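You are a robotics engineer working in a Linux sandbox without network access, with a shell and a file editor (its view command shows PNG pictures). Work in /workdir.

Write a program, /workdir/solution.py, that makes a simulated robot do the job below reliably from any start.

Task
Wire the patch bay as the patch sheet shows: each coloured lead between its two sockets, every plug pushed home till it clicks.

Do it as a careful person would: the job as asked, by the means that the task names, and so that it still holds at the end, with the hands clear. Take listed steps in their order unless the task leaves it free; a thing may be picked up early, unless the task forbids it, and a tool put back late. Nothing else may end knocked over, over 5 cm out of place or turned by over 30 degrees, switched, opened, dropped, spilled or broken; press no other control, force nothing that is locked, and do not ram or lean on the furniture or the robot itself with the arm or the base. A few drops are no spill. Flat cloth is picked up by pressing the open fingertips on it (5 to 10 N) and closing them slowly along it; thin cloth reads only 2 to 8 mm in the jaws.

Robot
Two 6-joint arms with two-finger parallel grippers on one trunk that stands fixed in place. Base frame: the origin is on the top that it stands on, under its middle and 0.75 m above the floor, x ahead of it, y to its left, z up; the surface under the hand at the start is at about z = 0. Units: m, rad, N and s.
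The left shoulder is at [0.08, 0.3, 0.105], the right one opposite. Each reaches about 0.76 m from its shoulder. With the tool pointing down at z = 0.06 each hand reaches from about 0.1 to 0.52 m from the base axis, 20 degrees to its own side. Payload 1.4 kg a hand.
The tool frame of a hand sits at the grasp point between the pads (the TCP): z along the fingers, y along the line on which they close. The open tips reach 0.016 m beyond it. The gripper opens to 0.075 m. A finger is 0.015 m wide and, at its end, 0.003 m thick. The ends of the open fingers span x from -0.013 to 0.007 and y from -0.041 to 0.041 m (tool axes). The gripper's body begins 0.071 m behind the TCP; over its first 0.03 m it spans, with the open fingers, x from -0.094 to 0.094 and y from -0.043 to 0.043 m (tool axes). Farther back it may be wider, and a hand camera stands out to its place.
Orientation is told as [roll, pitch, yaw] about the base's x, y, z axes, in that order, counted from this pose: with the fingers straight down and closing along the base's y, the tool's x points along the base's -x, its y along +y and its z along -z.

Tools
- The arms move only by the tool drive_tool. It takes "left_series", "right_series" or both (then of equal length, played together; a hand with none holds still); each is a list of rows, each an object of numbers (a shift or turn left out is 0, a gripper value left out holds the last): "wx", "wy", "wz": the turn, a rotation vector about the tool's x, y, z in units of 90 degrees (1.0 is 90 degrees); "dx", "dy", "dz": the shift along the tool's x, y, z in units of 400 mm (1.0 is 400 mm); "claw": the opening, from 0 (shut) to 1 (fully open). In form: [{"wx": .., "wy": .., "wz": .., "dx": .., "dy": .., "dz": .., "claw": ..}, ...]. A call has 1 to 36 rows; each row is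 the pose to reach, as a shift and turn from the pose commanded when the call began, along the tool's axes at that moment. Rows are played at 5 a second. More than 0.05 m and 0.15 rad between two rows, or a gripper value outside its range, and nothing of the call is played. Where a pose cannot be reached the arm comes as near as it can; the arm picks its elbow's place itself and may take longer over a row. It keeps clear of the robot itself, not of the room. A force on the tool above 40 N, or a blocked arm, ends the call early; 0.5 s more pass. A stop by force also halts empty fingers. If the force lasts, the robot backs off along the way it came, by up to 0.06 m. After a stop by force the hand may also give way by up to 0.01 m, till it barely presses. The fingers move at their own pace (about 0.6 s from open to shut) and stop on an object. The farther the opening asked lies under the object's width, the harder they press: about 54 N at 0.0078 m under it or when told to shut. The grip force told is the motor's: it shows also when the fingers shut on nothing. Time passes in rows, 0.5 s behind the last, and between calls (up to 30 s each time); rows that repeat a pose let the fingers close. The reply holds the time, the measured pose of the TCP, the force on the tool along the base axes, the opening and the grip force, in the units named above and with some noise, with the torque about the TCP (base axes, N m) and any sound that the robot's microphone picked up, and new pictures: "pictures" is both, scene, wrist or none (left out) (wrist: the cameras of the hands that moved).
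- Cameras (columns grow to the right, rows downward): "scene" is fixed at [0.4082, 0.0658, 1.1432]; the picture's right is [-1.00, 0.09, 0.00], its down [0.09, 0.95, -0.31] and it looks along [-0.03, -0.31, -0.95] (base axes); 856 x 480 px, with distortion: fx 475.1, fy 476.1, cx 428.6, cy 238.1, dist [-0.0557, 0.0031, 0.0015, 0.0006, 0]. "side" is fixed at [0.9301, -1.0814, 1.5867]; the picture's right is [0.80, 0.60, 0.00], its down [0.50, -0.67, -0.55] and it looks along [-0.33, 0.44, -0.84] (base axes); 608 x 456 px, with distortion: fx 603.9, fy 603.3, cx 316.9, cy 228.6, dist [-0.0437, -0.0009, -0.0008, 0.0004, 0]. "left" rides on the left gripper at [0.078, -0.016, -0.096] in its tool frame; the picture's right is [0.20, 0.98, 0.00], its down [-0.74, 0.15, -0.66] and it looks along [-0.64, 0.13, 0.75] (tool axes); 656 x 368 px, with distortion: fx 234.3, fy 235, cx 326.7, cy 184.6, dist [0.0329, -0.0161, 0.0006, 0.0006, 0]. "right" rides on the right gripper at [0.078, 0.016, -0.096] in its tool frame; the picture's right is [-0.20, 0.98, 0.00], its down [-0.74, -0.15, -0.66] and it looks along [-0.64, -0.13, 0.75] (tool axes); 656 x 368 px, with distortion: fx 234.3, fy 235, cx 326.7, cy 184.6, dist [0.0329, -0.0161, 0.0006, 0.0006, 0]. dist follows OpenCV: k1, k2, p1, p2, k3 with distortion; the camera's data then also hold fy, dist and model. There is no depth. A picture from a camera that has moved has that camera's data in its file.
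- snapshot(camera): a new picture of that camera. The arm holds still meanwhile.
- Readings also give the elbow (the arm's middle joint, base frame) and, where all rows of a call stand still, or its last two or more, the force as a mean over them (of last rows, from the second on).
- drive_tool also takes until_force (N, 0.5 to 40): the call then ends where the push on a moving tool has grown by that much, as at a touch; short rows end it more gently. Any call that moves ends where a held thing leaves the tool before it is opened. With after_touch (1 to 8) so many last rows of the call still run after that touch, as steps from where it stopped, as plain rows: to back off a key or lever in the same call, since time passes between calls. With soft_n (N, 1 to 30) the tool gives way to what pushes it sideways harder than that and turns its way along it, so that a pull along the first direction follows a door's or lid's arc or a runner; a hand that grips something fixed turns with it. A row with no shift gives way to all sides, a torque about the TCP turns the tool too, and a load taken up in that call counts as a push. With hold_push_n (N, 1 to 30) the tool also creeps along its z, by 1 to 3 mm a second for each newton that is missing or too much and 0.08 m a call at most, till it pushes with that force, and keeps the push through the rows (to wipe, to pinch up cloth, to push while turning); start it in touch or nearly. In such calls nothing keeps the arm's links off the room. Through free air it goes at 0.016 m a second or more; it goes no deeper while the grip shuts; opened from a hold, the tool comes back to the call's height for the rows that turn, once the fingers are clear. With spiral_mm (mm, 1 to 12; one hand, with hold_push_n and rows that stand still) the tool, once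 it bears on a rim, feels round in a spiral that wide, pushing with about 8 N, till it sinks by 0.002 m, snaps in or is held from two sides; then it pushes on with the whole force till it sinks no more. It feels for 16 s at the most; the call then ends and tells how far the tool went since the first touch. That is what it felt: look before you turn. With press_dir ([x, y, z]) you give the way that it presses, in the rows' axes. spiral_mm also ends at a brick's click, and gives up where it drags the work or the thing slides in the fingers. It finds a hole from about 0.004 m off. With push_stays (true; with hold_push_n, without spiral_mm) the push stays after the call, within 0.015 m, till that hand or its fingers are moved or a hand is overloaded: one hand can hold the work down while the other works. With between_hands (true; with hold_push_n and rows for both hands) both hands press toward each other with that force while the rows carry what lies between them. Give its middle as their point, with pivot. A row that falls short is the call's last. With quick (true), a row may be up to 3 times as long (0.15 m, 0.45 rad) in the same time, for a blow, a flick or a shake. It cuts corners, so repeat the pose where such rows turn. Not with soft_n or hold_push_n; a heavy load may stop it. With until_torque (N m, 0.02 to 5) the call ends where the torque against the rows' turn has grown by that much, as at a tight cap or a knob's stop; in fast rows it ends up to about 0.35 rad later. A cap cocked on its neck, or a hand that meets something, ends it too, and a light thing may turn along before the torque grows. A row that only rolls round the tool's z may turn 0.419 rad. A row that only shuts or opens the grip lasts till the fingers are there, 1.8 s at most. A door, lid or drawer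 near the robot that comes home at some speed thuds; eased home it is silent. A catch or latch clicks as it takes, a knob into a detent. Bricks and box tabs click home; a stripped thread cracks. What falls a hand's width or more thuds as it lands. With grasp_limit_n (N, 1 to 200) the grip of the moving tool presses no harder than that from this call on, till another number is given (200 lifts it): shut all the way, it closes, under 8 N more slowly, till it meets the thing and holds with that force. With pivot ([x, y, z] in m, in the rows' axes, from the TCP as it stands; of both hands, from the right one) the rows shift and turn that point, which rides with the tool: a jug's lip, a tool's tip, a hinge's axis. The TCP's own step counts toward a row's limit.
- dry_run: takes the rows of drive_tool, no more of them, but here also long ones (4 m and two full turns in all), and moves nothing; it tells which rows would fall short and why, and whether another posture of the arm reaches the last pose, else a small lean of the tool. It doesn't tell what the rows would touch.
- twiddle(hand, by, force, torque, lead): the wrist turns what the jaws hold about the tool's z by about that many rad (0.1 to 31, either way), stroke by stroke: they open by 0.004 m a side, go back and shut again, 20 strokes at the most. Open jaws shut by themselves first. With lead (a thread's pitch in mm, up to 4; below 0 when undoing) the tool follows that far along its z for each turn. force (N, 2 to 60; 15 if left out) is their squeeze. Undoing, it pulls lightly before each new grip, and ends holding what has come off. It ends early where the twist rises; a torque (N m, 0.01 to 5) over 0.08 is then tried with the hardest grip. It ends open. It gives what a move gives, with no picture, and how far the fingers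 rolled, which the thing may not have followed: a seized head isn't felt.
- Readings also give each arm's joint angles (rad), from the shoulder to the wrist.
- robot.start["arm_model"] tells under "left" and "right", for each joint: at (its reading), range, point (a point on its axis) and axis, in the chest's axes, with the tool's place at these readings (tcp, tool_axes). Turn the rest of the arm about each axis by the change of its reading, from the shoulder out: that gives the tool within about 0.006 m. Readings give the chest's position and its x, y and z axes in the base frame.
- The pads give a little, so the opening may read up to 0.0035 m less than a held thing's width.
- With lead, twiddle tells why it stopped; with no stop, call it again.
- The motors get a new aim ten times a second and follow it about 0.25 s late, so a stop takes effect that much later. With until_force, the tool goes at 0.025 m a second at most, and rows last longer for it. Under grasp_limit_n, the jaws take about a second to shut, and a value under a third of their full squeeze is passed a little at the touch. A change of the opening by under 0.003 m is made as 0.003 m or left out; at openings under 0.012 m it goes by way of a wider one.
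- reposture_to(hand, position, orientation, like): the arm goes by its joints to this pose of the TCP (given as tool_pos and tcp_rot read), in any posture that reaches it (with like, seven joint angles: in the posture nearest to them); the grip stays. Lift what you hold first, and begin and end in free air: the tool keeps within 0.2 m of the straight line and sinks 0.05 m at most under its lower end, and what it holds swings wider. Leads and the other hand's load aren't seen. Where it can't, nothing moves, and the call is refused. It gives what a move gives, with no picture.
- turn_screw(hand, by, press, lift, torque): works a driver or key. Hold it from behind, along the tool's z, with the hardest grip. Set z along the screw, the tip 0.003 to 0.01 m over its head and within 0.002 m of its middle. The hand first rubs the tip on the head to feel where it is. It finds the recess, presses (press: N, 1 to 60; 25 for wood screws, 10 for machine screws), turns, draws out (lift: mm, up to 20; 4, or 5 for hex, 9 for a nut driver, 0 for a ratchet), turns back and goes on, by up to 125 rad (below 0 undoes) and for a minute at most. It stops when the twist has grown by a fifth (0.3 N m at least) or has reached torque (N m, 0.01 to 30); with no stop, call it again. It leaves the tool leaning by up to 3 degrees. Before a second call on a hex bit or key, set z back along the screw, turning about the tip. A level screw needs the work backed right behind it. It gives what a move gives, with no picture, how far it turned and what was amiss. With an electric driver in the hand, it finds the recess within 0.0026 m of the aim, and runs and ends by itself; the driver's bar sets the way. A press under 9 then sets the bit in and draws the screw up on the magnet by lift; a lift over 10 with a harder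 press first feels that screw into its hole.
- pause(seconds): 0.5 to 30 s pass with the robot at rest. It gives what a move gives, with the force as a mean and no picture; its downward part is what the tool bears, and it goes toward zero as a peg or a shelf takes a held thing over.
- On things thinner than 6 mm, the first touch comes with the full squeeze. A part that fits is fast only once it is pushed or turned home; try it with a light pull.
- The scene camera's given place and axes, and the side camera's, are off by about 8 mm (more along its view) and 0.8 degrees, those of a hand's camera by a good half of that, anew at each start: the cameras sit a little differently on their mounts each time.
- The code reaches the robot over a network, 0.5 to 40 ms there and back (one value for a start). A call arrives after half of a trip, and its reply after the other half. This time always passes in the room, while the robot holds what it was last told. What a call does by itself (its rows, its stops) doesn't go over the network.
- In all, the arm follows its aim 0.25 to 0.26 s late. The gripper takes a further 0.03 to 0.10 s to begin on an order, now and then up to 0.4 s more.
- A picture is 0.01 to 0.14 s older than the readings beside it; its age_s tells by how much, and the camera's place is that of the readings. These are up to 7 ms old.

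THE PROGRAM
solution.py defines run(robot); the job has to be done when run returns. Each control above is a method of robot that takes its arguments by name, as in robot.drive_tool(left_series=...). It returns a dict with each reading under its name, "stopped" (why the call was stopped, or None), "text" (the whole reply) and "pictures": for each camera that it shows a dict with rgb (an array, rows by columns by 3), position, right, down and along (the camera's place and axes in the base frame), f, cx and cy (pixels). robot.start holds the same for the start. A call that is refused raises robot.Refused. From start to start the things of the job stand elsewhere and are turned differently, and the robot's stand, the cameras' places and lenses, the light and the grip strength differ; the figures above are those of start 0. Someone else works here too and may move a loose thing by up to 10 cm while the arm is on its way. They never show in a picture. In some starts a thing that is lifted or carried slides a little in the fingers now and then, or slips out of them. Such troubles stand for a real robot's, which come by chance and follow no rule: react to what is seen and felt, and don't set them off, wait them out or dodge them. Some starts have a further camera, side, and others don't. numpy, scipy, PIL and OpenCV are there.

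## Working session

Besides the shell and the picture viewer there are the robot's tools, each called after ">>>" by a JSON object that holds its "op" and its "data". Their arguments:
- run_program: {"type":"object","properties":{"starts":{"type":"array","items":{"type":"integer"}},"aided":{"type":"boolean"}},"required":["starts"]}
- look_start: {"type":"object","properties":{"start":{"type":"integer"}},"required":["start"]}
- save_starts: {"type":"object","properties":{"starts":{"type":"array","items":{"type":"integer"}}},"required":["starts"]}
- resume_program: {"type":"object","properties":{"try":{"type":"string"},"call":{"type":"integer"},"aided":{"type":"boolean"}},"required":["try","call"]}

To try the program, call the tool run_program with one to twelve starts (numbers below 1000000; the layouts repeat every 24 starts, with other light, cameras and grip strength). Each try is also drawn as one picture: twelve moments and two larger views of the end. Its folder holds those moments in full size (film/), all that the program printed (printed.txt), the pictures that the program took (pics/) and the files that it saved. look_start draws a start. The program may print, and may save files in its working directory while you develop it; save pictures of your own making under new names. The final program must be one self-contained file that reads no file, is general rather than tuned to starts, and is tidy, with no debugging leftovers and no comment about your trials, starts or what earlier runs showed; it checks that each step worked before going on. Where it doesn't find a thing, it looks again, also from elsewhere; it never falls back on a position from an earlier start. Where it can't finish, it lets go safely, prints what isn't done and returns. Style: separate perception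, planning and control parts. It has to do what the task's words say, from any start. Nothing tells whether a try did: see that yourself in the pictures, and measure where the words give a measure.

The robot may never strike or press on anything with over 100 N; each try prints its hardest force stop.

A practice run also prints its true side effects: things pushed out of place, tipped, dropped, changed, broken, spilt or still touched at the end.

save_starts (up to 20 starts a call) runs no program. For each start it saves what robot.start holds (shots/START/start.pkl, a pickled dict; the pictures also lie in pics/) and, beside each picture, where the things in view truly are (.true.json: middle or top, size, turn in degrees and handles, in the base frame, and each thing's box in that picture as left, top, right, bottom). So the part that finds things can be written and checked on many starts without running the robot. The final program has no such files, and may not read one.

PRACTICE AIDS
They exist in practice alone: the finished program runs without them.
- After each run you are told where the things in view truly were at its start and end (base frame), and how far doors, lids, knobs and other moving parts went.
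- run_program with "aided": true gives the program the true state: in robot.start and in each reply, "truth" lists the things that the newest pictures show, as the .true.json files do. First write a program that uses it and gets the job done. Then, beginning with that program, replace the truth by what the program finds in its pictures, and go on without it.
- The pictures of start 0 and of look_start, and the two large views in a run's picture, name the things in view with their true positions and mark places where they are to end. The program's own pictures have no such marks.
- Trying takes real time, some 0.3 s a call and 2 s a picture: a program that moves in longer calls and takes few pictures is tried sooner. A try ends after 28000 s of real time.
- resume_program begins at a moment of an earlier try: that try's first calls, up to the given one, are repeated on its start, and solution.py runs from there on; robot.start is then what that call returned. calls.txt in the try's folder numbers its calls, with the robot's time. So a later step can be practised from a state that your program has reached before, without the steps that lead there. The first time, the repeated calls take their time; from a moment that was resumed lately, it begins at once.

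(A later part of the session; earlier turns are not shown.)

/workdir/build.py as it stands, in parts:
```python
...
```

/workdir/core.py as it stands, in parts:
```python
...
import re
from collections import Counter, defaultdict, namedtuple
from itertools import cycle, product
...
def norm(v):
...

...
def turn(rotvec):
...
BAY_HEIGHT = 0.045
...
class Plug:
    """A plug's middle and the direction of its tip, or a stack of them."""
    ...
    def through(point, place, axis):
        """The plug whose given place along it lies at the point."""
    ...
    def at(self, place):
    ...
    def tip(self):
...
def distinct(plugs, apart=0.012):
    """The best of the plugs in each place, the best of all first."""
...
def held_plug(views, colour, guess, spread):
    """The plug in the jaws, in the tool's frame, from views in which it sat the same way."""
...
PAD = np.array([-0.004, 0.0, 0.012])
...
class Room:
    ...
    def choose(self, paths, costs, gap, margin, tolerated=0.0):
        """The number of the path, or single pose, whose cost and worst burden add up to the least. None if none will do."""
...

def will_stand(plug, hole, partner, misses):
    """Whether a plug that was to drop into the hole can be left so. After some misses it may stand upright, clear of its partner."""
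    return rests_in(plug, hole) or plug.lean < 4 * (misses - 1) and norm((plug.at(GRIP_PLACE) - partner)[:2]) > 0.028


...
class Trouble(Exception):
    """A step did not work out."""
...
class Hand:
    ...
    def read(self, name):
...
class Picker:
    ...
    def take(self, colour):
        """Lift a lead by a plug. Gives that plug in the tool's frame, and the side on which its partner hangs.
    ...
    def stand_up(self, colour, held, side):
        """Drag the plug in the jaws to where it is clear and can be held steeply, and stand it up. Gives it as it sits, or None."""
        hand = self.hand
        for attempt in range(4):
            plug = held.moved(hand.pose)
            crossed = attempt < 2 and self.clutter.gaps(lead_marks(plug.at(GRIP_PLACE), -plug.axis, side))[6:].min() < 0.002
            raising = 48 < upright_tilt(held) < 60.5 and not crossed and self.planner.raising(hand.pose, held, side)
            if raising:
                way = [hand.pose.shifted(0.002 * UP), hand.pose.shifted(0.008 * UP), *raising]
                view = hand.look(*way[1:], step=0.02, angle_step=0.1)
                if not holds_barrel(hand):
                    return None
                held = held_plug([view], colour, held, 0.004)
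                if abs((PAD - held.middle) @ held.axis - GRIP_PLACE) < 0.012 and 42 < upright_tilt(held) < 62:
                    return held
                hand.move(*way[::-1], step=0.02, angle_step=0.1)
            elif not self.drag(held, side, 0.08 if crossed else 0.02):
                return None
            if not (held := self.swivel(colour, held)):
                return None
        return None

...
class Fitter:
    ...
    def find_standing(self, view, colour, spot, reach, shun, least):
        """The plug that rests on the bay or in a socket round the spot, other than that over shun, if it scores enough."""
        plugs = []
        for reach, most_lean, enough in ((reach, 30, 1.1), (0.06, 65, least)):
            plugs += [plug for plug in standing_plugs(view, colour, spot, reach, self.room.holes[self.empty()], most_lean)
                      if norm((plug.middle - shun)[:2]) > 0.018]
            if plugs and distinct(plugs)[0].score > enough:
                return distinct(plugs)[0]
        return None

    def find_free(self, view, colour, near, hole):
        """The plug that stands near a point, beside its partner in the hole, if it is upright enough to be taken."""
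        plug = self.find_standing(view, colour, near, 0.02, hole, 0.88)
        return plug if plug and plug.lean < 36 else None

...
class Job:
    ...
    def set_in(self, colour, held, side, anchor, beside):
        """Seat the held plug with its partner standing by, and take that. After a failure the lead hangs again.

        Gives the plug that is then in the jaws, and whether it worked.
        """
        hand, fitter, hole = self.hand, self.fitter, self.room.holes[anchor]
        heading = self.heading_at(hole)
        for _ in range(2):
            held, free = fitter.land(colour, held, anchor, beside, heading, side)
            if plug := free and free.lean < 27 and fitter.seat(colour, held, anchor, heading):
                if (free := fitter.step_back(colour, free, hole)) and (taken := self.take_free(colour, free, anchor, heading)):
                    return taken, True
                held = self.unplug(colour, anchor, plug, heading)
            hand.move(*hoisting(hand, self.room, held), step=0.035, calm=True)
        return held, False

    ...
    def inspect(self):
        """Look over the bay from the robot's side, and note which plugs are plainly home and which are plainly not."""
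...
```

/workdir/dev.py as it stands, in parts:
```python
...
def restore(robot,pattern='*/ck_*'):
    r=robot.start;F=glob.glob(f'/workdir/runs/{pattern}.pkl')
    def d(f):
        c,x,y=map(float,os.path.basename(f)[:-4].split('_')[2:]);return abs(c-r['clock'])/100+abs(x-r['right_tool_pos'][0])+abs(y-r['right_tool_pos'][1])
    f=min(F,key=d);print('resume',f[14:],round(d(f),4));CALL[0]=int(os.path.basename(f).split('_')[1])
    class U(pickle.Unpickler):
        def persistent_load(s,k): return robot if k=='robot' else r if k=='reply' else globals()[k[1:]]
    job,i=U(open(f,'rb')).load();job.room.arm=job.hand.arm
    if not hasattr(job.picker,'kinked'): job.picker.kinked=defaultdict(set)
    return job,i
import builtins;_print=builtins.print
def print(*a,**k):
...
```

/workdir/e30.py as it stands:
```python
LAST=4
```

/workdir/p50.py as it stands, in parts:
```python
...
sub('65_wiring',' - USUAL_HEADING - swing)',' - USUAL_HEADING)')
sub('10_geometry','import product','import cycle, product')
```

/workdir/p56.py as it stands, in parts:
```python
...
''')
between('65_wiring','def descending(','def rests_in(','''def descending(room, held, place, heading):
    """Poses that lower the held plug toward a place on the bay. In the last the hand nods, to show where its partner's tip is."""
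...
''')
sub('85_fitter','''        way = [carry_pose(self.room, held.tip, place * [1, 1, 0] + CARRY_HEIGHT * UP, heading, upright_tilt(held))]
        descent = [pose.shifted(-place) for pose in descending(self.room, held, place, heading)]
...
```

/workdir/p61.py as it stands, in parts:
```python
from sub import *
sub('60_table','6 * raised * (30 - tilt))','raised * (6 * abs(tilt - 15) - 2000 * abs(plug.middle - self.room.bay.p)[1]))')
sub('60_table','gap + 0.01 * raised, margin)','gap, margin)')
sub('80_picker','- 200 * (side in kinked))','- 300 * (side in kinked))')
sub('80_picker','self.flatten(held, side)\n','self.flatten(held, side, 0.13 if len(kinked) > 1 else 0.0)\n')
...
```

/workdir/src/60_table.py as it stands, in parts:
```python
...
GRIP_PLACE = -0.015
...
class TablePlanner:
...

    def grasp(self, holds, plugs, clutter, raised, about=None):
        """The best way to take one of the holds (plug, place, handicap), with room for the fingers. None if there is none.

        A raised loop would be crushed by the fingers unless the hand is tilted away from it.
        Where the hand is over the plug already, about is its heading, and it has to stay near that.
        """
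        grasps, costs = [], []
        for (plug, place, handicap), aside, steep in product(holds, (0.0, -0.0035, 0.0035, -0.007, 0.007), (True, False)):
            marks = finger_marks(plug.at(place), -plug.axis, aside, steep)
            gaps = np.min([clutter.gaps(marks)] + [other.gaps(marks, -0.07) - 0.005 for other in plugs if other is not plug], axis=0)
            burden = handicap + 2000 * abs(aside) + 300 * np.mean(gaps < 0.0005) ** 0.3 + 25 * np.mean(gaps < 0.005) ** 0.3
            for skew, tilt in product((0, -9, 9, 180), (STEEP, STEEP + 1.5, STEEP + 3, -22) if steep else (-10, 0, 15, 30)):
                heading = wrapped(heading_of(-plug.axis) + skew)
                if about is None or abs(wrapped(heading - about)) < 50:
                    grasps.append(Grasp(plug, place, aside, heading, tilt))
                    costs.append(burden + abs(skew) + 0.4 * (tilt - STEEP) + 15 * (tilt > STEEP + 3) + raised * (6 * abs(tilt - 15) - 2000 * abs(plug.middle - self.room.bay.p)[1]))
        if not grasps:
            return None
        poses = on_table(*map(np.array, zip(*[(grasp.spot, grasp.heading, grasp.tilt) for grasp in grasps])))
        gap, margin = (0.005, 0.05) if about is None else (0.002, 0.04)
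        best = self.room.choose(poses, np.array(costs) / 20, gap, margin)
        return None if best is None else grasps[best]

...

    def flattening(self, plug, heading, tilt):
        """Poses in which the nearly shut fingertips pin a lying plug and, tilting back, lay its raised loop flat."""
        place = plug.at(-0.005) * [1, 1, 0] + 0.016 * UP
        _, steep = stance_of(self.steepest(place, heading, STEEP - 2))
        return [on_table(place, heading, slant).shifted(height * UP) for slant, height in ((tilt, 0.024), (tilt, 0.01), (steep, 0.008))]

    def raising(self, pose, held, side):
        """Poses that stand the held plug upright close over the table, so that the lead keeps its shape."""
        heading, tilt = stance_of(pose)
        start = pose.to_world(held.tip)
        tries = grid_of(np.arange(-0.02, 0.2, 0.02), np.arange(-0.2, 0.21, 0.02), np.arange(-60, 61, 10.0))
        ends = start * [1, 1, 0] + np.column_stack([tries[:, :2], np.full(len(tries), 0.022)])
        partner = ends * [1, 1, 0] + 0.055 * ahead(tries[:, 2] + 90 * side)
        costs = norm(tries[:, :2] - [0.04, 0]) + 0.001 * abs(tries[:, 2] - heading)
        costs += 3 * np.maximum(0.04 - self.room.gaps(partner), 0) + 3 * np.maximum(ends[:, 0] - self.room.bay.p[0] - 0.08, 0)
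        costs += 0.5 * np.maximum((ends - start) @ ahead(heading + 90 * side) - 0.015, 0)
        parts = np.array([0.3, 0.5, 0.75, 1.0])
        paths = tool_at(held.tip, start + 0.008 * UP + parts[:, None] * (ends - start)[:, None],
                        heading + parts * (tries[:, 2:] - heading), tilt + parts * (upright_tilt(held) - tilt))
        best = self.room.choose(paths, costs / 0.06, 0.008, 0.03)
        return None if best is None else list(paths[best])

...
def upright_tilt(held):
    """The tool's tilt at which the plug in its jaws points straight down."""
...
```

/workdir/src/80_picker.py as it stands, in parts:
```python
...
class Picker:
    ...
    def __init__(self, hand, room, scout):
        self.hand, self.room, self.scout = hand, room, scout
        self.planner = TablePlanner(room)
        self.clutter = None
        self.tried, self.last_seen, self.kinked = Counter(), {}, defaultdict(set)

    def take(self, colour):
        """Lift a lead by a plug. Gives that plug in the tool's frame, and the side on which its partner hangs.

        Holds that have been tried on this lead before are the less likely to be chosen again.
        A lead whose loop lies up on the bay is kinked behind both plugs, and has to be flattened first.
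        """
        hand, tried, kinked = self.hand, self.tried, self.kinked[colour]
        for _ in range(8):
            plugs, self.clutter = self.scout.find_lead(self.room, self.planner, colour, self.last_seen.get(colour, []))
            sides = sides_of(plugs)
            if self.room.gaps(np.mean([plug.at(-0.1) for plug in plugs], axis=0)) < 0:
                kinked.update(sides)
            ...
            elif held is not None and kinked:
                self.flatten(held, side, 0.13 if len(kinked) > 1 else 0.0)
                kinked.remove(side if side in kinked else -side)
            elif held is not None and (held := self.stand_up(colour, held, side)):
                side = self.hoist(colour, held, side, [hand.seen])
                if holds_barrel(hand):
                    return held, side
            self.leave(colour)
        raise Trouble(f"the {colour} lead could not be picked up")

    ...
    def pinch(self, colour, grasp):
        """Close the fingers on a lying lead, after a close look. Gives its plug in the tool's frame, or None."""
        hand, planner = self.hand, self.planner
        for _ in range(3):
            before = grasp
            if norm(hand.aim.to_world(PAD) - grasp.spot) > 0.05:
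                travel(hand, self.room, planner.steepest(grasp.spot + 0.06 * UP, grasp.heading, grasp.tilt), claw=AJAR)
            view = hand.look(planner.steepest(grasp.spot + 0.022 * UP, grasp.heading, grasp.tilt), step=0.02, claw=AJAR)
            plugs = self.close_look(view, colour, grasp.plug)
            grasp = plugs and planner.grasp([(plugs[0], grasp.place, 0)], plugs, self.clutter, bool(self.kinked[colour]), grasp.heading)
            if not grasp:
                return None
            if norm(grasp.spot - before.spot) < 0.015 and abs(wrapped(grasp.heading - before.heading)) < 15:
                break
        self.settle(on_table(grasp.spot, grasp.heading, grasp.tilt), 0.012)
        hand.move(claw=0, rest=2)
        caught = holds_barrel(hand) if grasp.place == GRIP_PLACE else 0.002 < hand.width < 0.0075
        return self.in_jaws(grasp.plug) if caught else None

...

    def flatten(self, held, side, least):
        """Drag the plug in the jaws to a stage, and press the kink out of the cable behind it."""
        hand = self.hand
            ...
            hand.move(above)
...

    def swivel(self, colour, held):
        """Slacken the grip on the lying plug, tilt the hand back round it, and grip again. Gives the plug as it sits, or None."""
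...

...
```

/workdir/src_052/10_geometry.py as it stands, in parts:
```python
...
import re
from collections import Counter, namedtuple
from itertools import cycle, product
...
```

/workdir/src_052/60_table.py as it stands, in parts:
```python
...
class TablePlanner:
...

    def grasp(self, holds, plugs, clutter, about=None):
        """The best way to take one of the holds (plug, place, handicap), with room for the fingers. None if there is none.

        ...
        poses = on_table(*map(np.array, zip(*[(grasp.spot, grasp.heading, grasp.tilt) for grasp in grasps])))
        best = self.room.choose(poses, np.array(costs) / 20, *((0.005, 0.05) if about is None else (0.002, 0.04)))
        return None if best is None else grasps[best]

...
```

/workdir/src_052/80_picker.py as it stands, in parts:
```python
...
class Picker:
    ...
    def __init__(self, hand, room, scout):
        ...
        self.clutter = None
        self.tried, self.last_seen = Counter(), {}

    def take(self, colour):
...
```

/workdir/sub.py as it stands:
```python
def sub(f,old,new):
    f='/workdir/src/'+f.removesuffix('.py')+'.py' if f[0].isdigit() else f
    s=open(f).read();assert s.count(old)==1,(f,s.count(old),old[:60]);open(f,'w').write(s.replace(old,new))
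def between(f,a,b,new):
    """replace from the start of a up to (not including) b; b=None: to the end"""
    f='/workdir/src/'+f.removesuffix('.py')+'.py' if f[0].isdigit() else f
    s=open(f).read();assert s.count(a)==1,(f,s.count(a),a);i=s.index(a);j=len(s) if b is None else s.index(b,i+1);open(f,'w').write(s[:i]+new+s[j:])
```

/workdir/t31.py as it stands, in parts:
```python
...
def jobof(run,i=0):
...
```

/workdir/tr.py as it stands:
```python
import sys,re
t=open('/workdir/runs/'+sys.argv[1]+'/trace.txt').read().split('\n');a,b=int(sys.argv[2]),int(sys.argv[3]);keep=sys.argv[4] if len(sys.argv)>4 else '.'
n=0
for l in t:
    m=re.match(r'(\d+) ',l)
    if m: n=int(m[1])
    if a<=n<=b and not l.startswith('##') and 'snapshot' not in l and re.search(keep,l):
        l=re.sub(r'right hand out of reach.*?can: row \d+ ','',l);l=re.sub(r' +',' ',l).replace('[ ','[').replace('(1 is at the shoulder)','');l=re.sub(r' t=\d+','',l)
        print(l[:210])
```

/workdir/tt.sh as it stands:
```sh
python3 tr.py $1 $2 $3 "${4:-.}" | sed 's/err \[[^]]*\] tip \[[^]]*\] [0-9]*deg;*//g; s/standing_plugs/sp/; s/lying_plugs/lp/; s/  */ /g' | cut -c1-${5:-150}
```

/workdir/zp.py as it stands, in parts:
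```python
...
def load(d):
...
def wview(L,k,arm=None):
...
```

View /workdir/v/a.png

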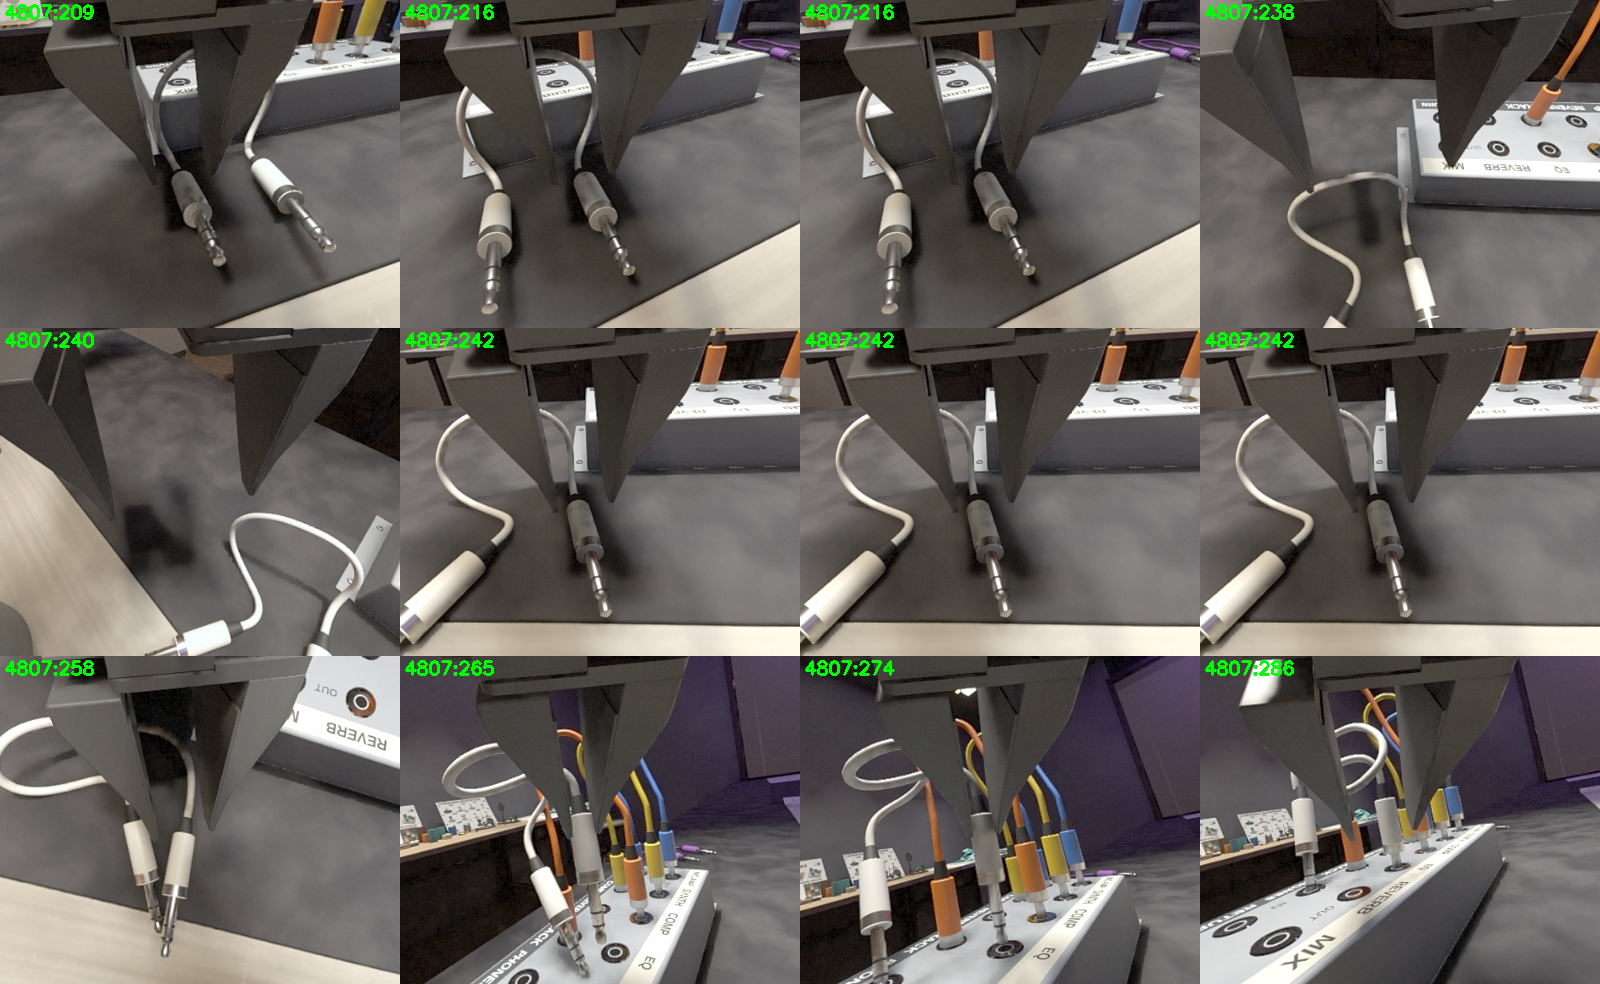

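```bash
cd /workdir && sh tt.sh 057_start4807 280 318 . 170 | cut -c1-170 | head -70; python3 pv.py 057_start4807:281,282,283,284,285,286,304,306,307,308,309,310
```

```text
280 seat.push_in p=[269 -272 88] -43/59/-0 e=[13 0 18] w=12.5 
 < push_in 0.0164
281 set_in.seat p=[271 -271 89] -43/60/-0 e=[1 1 1] w=12.5 
282 set_in.seat p=[270 -272 88] -44/59/0 e=[0 1 -0] w=24.5 
 seated_plug white [272 -270 64]/1 1.02 T:[322 -233 74]/27 [271 -269 64]/1
 < seat P([271.9 -270.3 64.2] [-0.02 -0.01 -1. ] 1.02)
283 set_in.step_back p=[250 -253 95] -44/59/1 e=[1 -0 -1] w=24.5 
 sp white [323 -237 73]/24 1.18 T:[320 -234 74]/25 [271 -268 64]/1
 < find_standing P([323.1 -236.8 72.8] [-0.34 0.24 -0.91] 1.18)
 < step_back P([323.1 -236.8 72.8] [-0.34 0.24 -0.91] 1.18)
284 take_free.take_upright p=[308 -215 91] -48/35/1 e=[-0 4 0] w=40.6 
 sp white [319 -233 75]/37 1.12 [327 -244 74]/45 1.00 T:[321 -235 74]/27 [272 -268 65]/1
 < find_standing P([318.6 -233.3 74.7] [-0.46 0.39 -0.8 ] 1.12)
 < take_upright None
285 take_free.take_upright p=[302 -211 89] -48/20/1 e=[1 1 -1] w=58.6 
 sp white [317 -234 75]/19 0.86 [315 -246 76]/37 0.77 T:[319 -236 75]/25 [271 -268 65]/1
 sp white [248 -267 74]/44 0.77 [262 -261 59]/71 0.75 T:[319 -236 75]/25 [271 -268 65]/1
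 < find_standing None
 < take_upright None
286 unplug.take_upright p=[255 -245 82] -46/50/2 e=[2 5 -2] w=31.7 
 seated_plug white [270 -270 65]/1 1.07 T:[316 -232 76]/16 [271 -269 65]/1
287 unplug.take_upright p=[272 -268 74] -45/51/2 e=[-1 4 -3] w=31.7 
288 unplug.take_upright p=[273 -272 76] -45/51/2 e=[0 5 -4] w=31.7 
289 unplug.take_upright p=[272 -273 76] -44/51/1 e=[-1 3 -3] w=13.0 
 < take_upright P([7.1 -0.0 15.8] [0.78 -0. 0.63] 0.00)
290 unplug.draw_out p=[267 -277 102] -41/51/-3 e=[-6 -4 -6] w=13.0 
 < unplug P([7.1 -0.0 15.8] [0.78 -0. 0.63] 0.00)
291 bring.set_in p=[267 -275 378] -2/55/-3 e=[-3 -4 -6] w=12.8 
292 set_in.land p=[275 -260 267] -27/51/-2 e=[-2 -3 -2] w=12.8 
293 set_in.land p=[269 -251 121] -45/39/1 e=[1 -0 -2] w=12.8 
 sp white [275 -196 74]/44 0.77 [275 -252 79]/31 0.74 T:[287 -284 95]/40 [266 -244 109]/10
 sp white [235 -275 75]/44 0.81 [276 -261 69]/55 0.72 T:[287 -284 95]/40 [266 -244 109]/10
 < find_standing None
294 set_in.land p=[274 -271 105] -45/51/1 e=[1 2 -1] w=12.8 
 held th=50 [7.8 0.8 17.5] 1.06 tip [273.9 -267.8 55.1] lean 1.5 n 3 fix [0.1 1.2 0.9] T:[290 -287 93]/37 [273 -267 93]/2
 sp white [285 -285 79]/34 0.76 [251 -246 78]/31 0.70 T:[290 -287 93]/37 [273 -267 93]/2
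 sp white [267 -218 63]/66 0.81 [272 -223 59]/74 0.80 T:[290 -287 93]/37 [273 -267 93]/2
 < find_standing None
295 set_in.land p=[273 -235 268] -29/51/3 e=[1 1 -2] w=12.8 
296 set_in.land p=[262 -229 119] -44/39/-0 e=[-0 -1 -3] w=12.8 
 sp white [259 -231 79]/31 0.77 [277 -204 80]/27 0.73 T:[294 -266 80]/35 [259 -222 107]/11
 sp white [280 -168 69]/53 0.86 [295 -166 64]/64 0.84 T:[294 -266 80]/35 [259 -222 107]/11
 < find_standing None
297 set_in.land p=[273 -272 108] -44/50/0 e=[-0 1 -0] w=12.8 
 held th=50 [8.0 0.9 17.5] 1.11 tip [271.1 -268.4 57.6] lean 0.8 n 1 fix [0.7 0.1 0.7] T:[291 -268 79]/33 [271 -267 96]/1
 sp white [282 -260 79]/33 0.95 [310 -272 79]/29 0.72 T:[291 -268 79]/33 [271 -267 96]/1
 sp white [291 -269 78]/33 1.17 T:[291 -268 79]/33 [271 -267 96]/1
 < find_standing P([290.9 -268.8 78.4] [-0.48 -0.24 -0.84] 1.17)
298 set_in.land p=[294 -216 266] -30/51/1 e=[-1 -0 -3] w=12.8 
299 set_in.land p=[286 -209 122] -44/39/1 e=[-0 0 -1] w=12.8 
 sp white [294 -204 80]/26 0.84 [295 -216 78]/26 0.80 T:[327 -246 81]/31 [283 -201 110]/11
 sp white [290 -168 58]/75 0.77 [350 -268 69]/52 0.76 T:[327 -246 81]/31 [283 -201 110]/11
 < find_standing None
300 set_in.land p=[272 -272 107] -44/50/1 e=[-1 0 -2] w=12.8 
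 held th=50 [8.2 0.8 17.1] 1.09 tip [270.6 -268.4 56.5] lean 0.6 n 2 fix [0.5 1.0 1.1] T:[319 -294 77]/31 [271 -267 94]/1
 sp white [282 -267 78]/31 0.74 T:[319 -294 77]/31 [271 -267 94]/1
 sp white [275 -223 58]/76 0.82 [256 -228 63]/64 0.77 T:[319 -294 77]/31 [271 -267 94]/1
 < find_standing None
301 set_in.land p=[270 -229 267] -29/52/4 e=[1 -1 -2] w=12.8 
302 set_in.land p=[257 -221 119] -44/39/-0 e=[-1 -1 -4] w=12.8 
 sp white [278 -208 79]/30 0.75 [292 -231 76]/37 0.67 T:[297 -260 78]/32 [254 -215 107]/11
 sp white [288 -219 69]/55 0.83 [325 -283 67]/58 0.81 T:[297 -260 78]/32 [254 -215 107]/11
 < find_standing None
303 set_in.land p=[274 -271 108] -45/50/1 e=[1 2 -1] w=12.8 
 held th=51 [7.6 0.6 18.0] 1.08 tip [273.1 -268.0 56.9] lean 1.0 n 1 fix [0.9 0.3 0.5] T:[289 -271 78]/35 [273 -266 96]/1
 sp white [282 -265 81]/32 1.01 [305 -268 82]/23 0.69 T:[289 -271 78]/35 [273 -266 96]/1
 sp white [289 -272 78]/36 1.18 T:[289 -271 78]/35 [273 -266 96]/1
 < find_standing P([288.8 -271.9 77.9] [-0.5 -0.31 -0.81] 1.18)
304 set_in.land p=[290 -215 267] -29/51/2 e=[-1 -0 -2] w=12.8 
305 set_in.land p=[282 -207 121] -44/39/0 e=[-1 1 -2] w=12.8 
```

View /workdir/v/a.png

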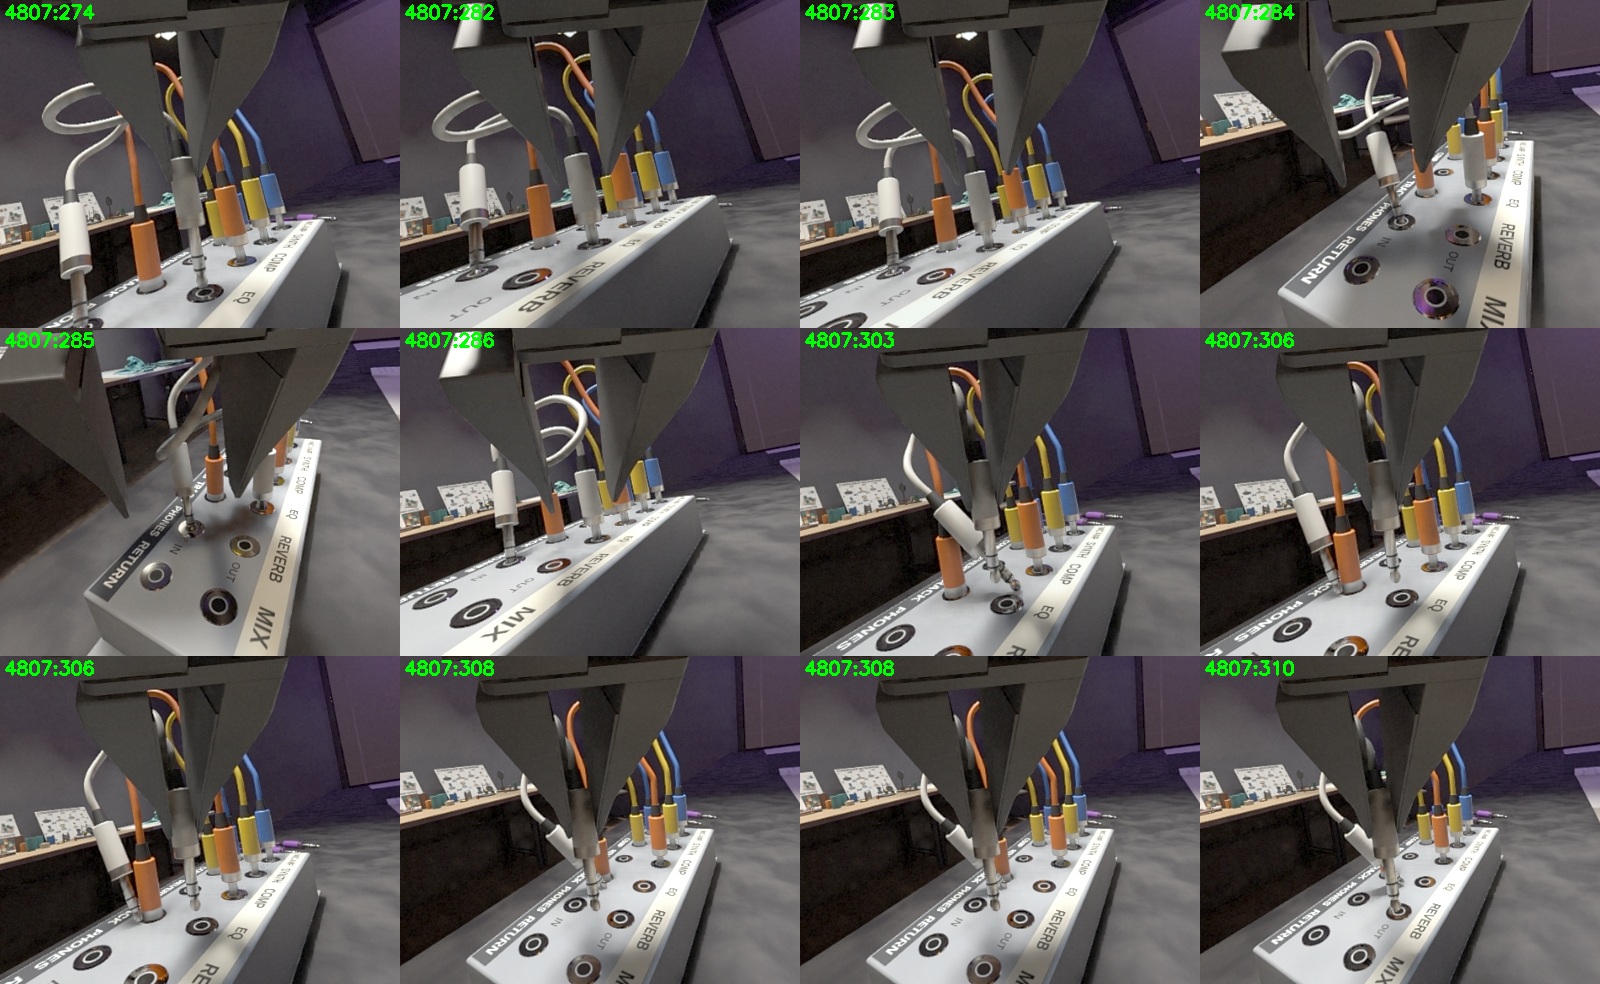

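```bash
cd /workdir && cp -r src src_057 && python3 - <<'EOF'
from sub import *
sub('10_geometry','Counter, defaultdict, namedtuple','Counter, namedtuple')
sub('dev.py',"\n    if not hasattr(job.picker,'kinked'): job.picker.kinked=defaultdict(set)","")
sub('60_table','clutter, raised, about=None','clutter, about=None')
sub('60_table','''        A raised loop would be crushed by the fingers unless the hand is tilted away from it.
''','')
sub('60_table',' + raised * (6 * abs(tilt - 15) - 2000 * abs(plug.middle - self.room.bay.p)[1]))',')')
sub('60_table','''        gap, margin = (0.005, 0.05) if about is None else (0.002, 0.04)
        best = self.room.choose(poses, np.array(costs) / 20, gap, margin)
''','''        best = self.room.choose(poses, np.array(costs) / 20, *((0.005, 0.05) if about is None else (0.002, 0.04)))
''')
between('60_table','    def flattening(','    def raising(','')
between('80_picker','    def flatten(','    def swivel(','')
sub('80_picker','''        self.tried, self.last_seen, self.kinked = Counter(), {}, defaultdict(set)
''','''        self.tried, self.last_seen = Counter(), {}
''')
sub('80_picker','bool(self.kinked[colour]), ','')
old=open('src_052/80_picker.py').read()
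a,b='        Holds that have been tried','        raise Trouble(f"the {colour} lead could not'
between('80_picker',a,b,old[old.index(a):old.index(b)])
EOF
diff src/80_picker.py src_052/80_picker.py; diff src/60_table.py src_052/60_table.py | head -30; cat > t78.py <<'EOF'
from t31 import *
L=load('055_start4807');job=jobof('055_start4807');arm=job.hand.arm
import inspect;print(inspect.getsource(wview))
for k in (217,218,225):
    v=wview(L[k]) if len(inspect.signature(wview).parameters)==1 else None
    for ang in (56,68,80,92):
        ax=np.array([np.sin(np.radians(ang)),0,np.cos(np.radians(ang))])
        g=Plug.through(PAD,GRIP_PLACE,ax)
        h=held_plug([v],'white',g,0.004);print(k,ang,round(upright_tilt(h)),(h.middle*1e3).round(1),round(h.score,2))
EOF
python3 build.py; python3 t78.py
```

```text
15c15,19
<     return carrying(room, hand.aim, held, hand.aim.to_world(held.tip), (0.14, 0.24, CARRY_HEIGHT))
---
>     poses = [hand.aim]
>     for height in (0.14, 0.24, CARRY_HEIGHT):
>         place = poses[-1].to_world(held.tip) * [1, 1, 0] + height * UP
>         poses.append(carry_pose(room, held.tip, place, stance_of(poses[-1])[0], upright_tilt(held)))
>     return poses[1:]
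169c173,175
<         hand.move(*carrying(self.room, way[0], held, way[0].to_world(held.tip), (0.17, 0.24, CARRY_HEIGHT))[::-1], step=0.03, calm=True)
---
>         place = way[0].to_world(held.tip) * [1, 1, 0]
>         hand.move(*(carry_pose(self.room, held.tip, place + height * UP, *stance_of(way[0])) for height in (CARRY_HEIGHT, 0.24, 0.17)),
>                   step=0.03, calm=True)
77c77
<         """The pose with the pads at the place that is tilted back as far as the wrist and the room allow."""
---
>         """The pose with the pads at the place that is tilted back as far as the wrist allows."""
79c79
<         return poses[int((2 * self.room.arm.posture(poses, 0.05)[1] + (self.room.clearance(poses) > -0.002)).argmax())]
---
>         return poses[int(self.room.arm.posture(poses, 0.05)[1].argmax())]
161,165c161,162
< def carrying(room, start, held, place, heights):
<     """Poses that take the upright plug from the start through those heights over a place, or as near as the arm allows.
< 
<     The hand turns little, and not so that the elbow swings back into the sheet on the way.
<     """
---
> def carry_pose(room, point, place, heading, tilt):
>     """The reachable pose that comes nearest to having that point of the tool at the place, so turned, with no roll."""
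167,177c164,165
<     parts, costs, poses = np.linspace(0.25, 1, 4)[:, None], abs(tries) @ [800.0, 0.6, 2.0] / 30, [start]
<     for height in heights:
<         tolerated = np.clip(room.burden(Pose.stack(poses[-1:]), -1.0, -0.1)[0] + 0.3, 1.2, 3.0)
<         before = np.append(poses[-1].to_world(held.tip), stance_of(poses[-1]))
<         places = place * [1, 1, 0] + height * UP + tries[:, :1] * ahead(heading_of(place - room.shoulder))
<         ends = np.column_stack([places, before[3] + tries[:, 1], upright_tilt(held) + tries[:, 2]])
<         stations = before + parts * (ends - before)[:, None]
<         paths = tool_at(held.tip, stations[..., :3], stations[..., 3], stations[..., 4])
<         best = room.choose(paths, costs, 0.002, np.array([-0.1, -0.1, -0.1, 0.03]), tolerated)
<         poses.append(room.best_of(paths[:, -1], costs, 0.005) if best is None else paths[best, -1])
<     return poses[1:]
---
undefined: []
def wview(L,k,arm=None):
    arm=armof(L,k,arm);r=L[k];v=View(pic(r));v.told=v.pose;v.angles=np.array(r['right_joint angles'])[JOINTS]
    v.pose=arm.true_camera(v.angles,v.told);v.tool=v.reckoned=arm.correction(v.angles)@Pose(r['right_tool_pos'],Rotation.from_euler('xyz',r['right_tcp_rot']).as_matrix()@FINGERS_DOWN);return v
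Traceback (most recent call last):
  File "/workdir/t78.py", line 9, in <module>
    h=held_plug([v],'white',g,0.004);print(k,ang,round(upright_tilt(h)),(h.middle*1e3).round(1),round(h.score,2))
  File "/workdir/core.py", line 535, in held_plug
    return best_plug(judge, build, seeds, np.array([0.002, 0.002, 0.001, 0.04, 0.02]), rounds=10, starts=2)[0]
           ~~~~~~~~~^^^^^^^^^^^^^^^^^^^^^^^^^^^^^^^^^^^^^^^^^^^^^^^^^^^^^^^^^^^^^^^^^^^^^^^^^^^^^^^^^^^^^^^
  File "/workdir/core.py", line 426, in best_plug
    scores = np.concatenate([judge(build(seeds[i:i + 2000]), 0.002) for i in range(0, len(seeds), 2000)])
                             ~~~~~^^^^^^^^^^^^^^^^^^^^^^^^^^^^^^^^^
  File "/workdir/core.py", line 531, in judge
    return np.mean([plug_evidence(view, colour, plugs.moved(view.tool), blur) for view in views], axis=0) - plugs.doubt
                                                            ^^^^^^^^^
AttributeError: 'NoneType' object has no attribute 'tool'
```

```bash
cd /workdir && sed -i 's/v=wview(L\[k\]) if.*/v=wview(L,k)/; /import inspect/d' t78.py && python3 t78.py
```

```text
Traceback (most recent call last):
  File "/workdir/t78.py", line 4, in <module>
    v=wview(L,k)
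  File "/workdir/zp.py", line 17, in wview
    arm=armof(L,k,arm);r=L[k];v=View(pic(r));v.told=v.pose;v.angles=np.array(r['right_joint angles'])[JOINTS]
  File "/workdir/zp.py", line 15, in armof
    arm=arm0 or Arm(L[0],'right');arm.offsets,arm.mount,arm.shift=L[k]['cal'];return arm
                    ~^^^
KeyError: 0
```

```bash
cd /workdir && sed -i 's/v=wview(L,k)/v=wview(L,k,arm)/' t78.py && python3 t78.py
```

```text
217 56 58 [ 9.6 -2.  23.3] 0.99
217 68 62 [ 9.3 -2.  23.8] 0.95
217 80 82 [20.6 -0.6  8.7] 1.07
217 92 87 [21.9  0.1  6.3] 1.06
218 56 57 [ 9.2 -2.5 23.5] 0.92
218 68 65 [ 9.4 -3.5 23.8] 0.92
218 80 83 [20.6 -0.7  8.7] 1.0
218 92 87 [21.9  0.   6.2] 1.01
225 56 58 [10.3 -2.4 22.7] 0.96
225 68 63 [10.1 -2.6 23.3] 0.92
225 80 82 [20.9  0.3  8.5] 1.09
225 92 87 [22.1  0.5  6.3] 1.11
```

```bash
cd /workdir && cat > t79.py <<'EOF'
from t31 import *
import re
for d in sorted(glob.glob('runs/053_start*')):
    run=d[5:];L=load(run);T=open(d+'/trace.txt').read().split('\n');out=[]
    for i,l in enumerate(T):
        m=re.match(r'(\d+) take.stand_up',l)
        if m and i+1<len(T) and 'held th' in ' '.join(T[i+1:i+3]):
            k=int(m[1]);prev=[x for x in T[:i] if re.search(r'< (swivel|pinch) P',x)][-1];col=[x for x in T[:i] if 'lying_plugs' in x][-1].split()[1]
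            n=[float(x) for x in re.findall(r'-?\d+\.?\d*',prev)];g=Plug(np.array(n[:3])/1000,n[3:6]);v=wview(L,k)
            a=held_plug([v],col,g,0.004);t=Plug.through(g.at(GRIP_PLACE),GRIP_PLACE,turn(np.radians([0,25,0]))@g.axis);b=held_plug([v],col,t,0.004)
            out.append('%s %.0f/%.0f %+.2f'%(col[:2],upright_tilt(a),upright_tilt(b),b.score-a.score))
    print(run[9:],' | '.join(out))
EOF
python3 t79.py
```

```text
3005 bl 57/80 -0.10 | ye 57/67 -0.20 | or 53/75 -0.31 | wh 56/77 -0.15 | pu 57/66 -0.22
3010 bl 58/85 -0.03 | ye 58/66 -0.23 | or 55/66 -0.32 | wh 57/78 -0.18 | pu 58/71 -0.24
4801 bl 58/69 -0.18 | ye 56/69 -0.16 | or 56/86 -0.16 | wh 55/82 -0.05 | pu 56/66 -0.22
4802 bl 56/78 -0.13 | ye 59/69 -0.21 | or 59/70 -0.19 | wh 57/81 -0.09 | pu 56/76 -0.27
4806 bl 59/71 -0.15 | ye 57/69 -0.22 | or 55/70 -0.20 | wh 55/76 -0.12 | pu 57/68 -0.22
4807 bl 58/71 -0.20 | ye 61/74 -0.25 | ye 58/79 -0.27 | or 58/79 -0.26 | wh 54/80 -0.18 | wh 54/76 -0.11 | pu 54/76 -0.18
4808 bl 58/70 -0.17 | ye 57/67 -0.24 | or 56/67 -0.24 | wh 56/76 -0.12 | pu 56/72 -0.25
4809 bl 58/81 -0.06 | ye 56/78 -0.23 | or 55/67 -0.27 | wh 58/79 -0.14 | pu 56/78 -0.20
4811 bl 55/78 -0.05 | ye 57/72 -0.25 | or 55/73 -0.24 | wh 58/81 -0.12 | pu 59/81 -0.30
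4815 bl 58/71 -0.21 | ye 57/81 -0.30 | or 56/84 -0.17 | wh 56/77 -0.14 | pu 57/75 -0.25
4816 bl 57/83 -0.20 | ye 57/80 -0.28 | or 57/85 -0.19 | wh 56/76 -0.16 | pu 56/77 -0.29
4821 bl 61/71 -0.12 | ye 58/79 -0.22 | or 57/86 -0.22 | wh 57/78 -0.17 | pu 56/78 -0.22
```

```bash
cd /workdir && cat > p62.py <<'EOF'
from sub import *
sub('65_wiring','''def will_stand(''','''def within_lean(plug, most):
    """Whether a standing plug leans no more than that. One whose tip is caught in a socket may lean farther."""
    return plug.lean < most + 18 * (plug.tip[2] < BAY_HEIGHT - 0.002)


def will_stand(''')
sub('85_fitter','plug if plug and plug.lean < 36 else None','plug if plug and within_lean(plug, 36) else None')
sub('90_job','free and free.lean < 27 and','free and within_lean(free, 27) and')
sub('85_fitter','''            if plugs and distinct(plugs)[0].score > enough:
                return distinct(plugs)[0]
''','''            best = max(plugs, key=lambda plug: plug.score, default=None)
            if best and best.score > enough - 0.07 * (enough < 1 and norm((best.tip - spot)[:2]) < 0.005):
                return best
''')
sub('80_picker','''                held = held_plug([view], colour, held, 0.004)
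''','''                tipped = Plug.through(held.at(GRIP_PLACE), GRIP_PLACE, turn(np.radians([0, 25, 0])) @ held.axis)
                held, tipped = (held_plug([view], colour, guess, 0.004) for guess in (held, tipped))
                held = tipped if tipped.score > held.score + 0.03 else held
''')
EOF
python3 p62.py; python3 build.py dev.py e24.py e30.py; grep CHECKPOINT runs/052_start3007/trace.txt | head -5; ls runs | grep -E "start(7|31|2407|1015)$"
```

```text
undefined: []
CHECKPOINT 0 call 13
CHECKPOINT 1 call 73
CHECKPOINT 2 call 132
CHECKPOINT 3 call 191
CHECKPOINT 4 call 298
024_start7
034_start7
035_start7
038_start31
039_start31
043_start2407
```

>>> {"op": "resume_program", "data": {"try": "053_start4807", "call": 203, "aided": true}}

```text
start 4807: the program ran to its end; ended at 518 s after 91 calls; force stops 0; side effects: none; picture: runs/058_start4807/film.png
truly, at the start (base frame, m): purple patch lead middle [0.394, -0.646, 0.004]; purple jack plug middle [0.294, -0.627, 0.007], turned 66.0 degrees; purple jack plug middle [0.314, -0.583, 0.007], turned 66.0 degrees; yellow patch lead middle [0.297, -0.539, 0.004]; yellow jack plug middle [0.198, -0.512, 0.007], turned 60.0 degrees; yellow jack plug middle [0.222, -0.471, 0.007], turned 60.0 degrees; white patch lead middle [0.231, -0.197, 0.049]; white jack plug middle [0.171, -0.209, 0.007], turned 83.0 degrees; white jack plug middle [0.177, -0.162, 0.007], turned 83.0 degrees; blue patch lead middle [0.311, 0.051, 0.004]; blue jack plug middle [0.231, -0.013, 0.007], turned 115.0 degrees; blue jack plug middle [0.211, 0.031, 0.007], turned 115.0 degrees; orange patch lead middle [0.381, 0.134, 0.004]; orange jack plug middle [0.28, 0.146, 0.007], turned 70.0 degrees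; orange jack plug middle [0.297, 0.191, 0.007], turned 70.0 degrees; valve holder middle [0.2, 0.48, 0.012], turned 90.0 degrees
truly, at the end (base frame, m): purple patch lead middle [0.394, -0.646, 0.004]; purple jack plug middle [0.294, -0.627, 0.007], turned 66.0 degrees; purple jack plug middle [0.314, -0.583, 0.007], turned 66.0 degrees; yellow patch lead middle [0.303, -0.357, 0.156]; yellow jack plug middle [0.271, -0.355, 0.065], turned 43.0 degrees; yellow jack plug middle [0.309, -0.354, 0.054], turned 23.0 degrees; white patch lead middle [0.28, -0.103, 0.022]; white jack plug middle [0.233, -0.14, 0.007], turned 122.0 degrees; white jack plug middle [0.236, -0.114, 0.007], turned 138.0 degrees; blue patch lead middle [0.306, -0.403, 0.155]; blue jack plug middle [0.271, -0.398, 0.066], turned 47.0 degrees; blue jack plug middle [0.309, -0.397, 0.054], turned 34.0 degrees; orange patch lead middle [0.304, -0.294, 0.155]; orange jack plug middle [0.271, -0.312, 0.064], turned 50.0 degrees; orange jack plug middle [0.309, -0.269, 0.054], turned 21.0 degrees; burnt valve middle [0.2, 0.48, 0.044], turned 90.0 degrees
resume 053_start4807/ck_0203_347.1_0.2592_-0.2235.pkl 0.0
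289 stand_up stopped in row 17 : the held thing left the tool; the commanded pose i ; 290 Setback: the white lead could not be picked up ; bwh 513 ; left ['yellow', 'orange', 'purple', 'blue', 'white']
cpu 10
```

```bash
cd /workdir && sh tt.sh 058_start4807 207 292 'grasp|held|drag |< pinch|< swivel|< stand_up|stopped' 150 | head -60; python3 pv.py 058_start4807:209,214,222,224,232,240,248,256,264,272,280,288
```

```text
 grasp G([179 -213 7] -0.015 0.0 -10/0)
 grasp G([183 -220 7] -0.015 0.0 2/0)
 < pinch P([9.0 -0.0 8.8] [1. -0. -0.] 0.00)
212 stand_up.drag p=[160 -158 7] 40/0/0 e=[1 1 1] w=12.8 
 < drag True
 grasp G([179 -132 7] -0.015 -0.007 20/-34)
 grasp G([178 -127 7] -0.015 0.0 20/-34)
 < pinch None
 grasp G([274 -113 7] -0.085 0.0 -4/-31)
 grasp G([274 -115 7] -0.085 0.0 -5/-32)
 < pinch None
 grasp G([169 -129 7] -0.015 -0.007 10/-34)
 grasp G([170 -126 7] -0.015 0.0 -7/-10)
 grasp G([169 -126 7] -0.015 0.0 -9/-10)
 < pinch P([9.8 -0.0 12.7] [0.98 0. 0.19] 0.00)
249 stand_up.drag p=[162 -119 12] 20/-10/0 e=[2 1 4] w=12.8 
 < drag True
 grasp G([239 -109 7] -0.06 0.0 -0/-34)
 grasp G([238 -110 7] -0.06 0.0 -0/-34)
 < pinch None
 grasp G([205 -133 7] -0.06 -0.007 9/0)
 grasp G([206 -131 7] -0.06 0.0035 -5/15)
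 < pinch P([56.0 -0.0 -6.5] [0.96 0. -0.28] 0.00)
275 take.drag p=[198 -100 15] 50/18/-1 e=[6 3 7] w=3.4 
 < drag True
 grasp G([148 -94 7] -0.015 -0.0035 -1/-34)
 grasp G([149 -95 7] -0.015 0.0 -8/-34)
 < pinch P([4.9 0.0 18.5] [0.82 0. 0.58] 0.00)
289 take.stand_up p=[179 -148 76] -2/39/2 e=[0 0 0] w=0.0 stopped in row 17 (right hand): the held thing left the tool; the commanded pose is now the 
```

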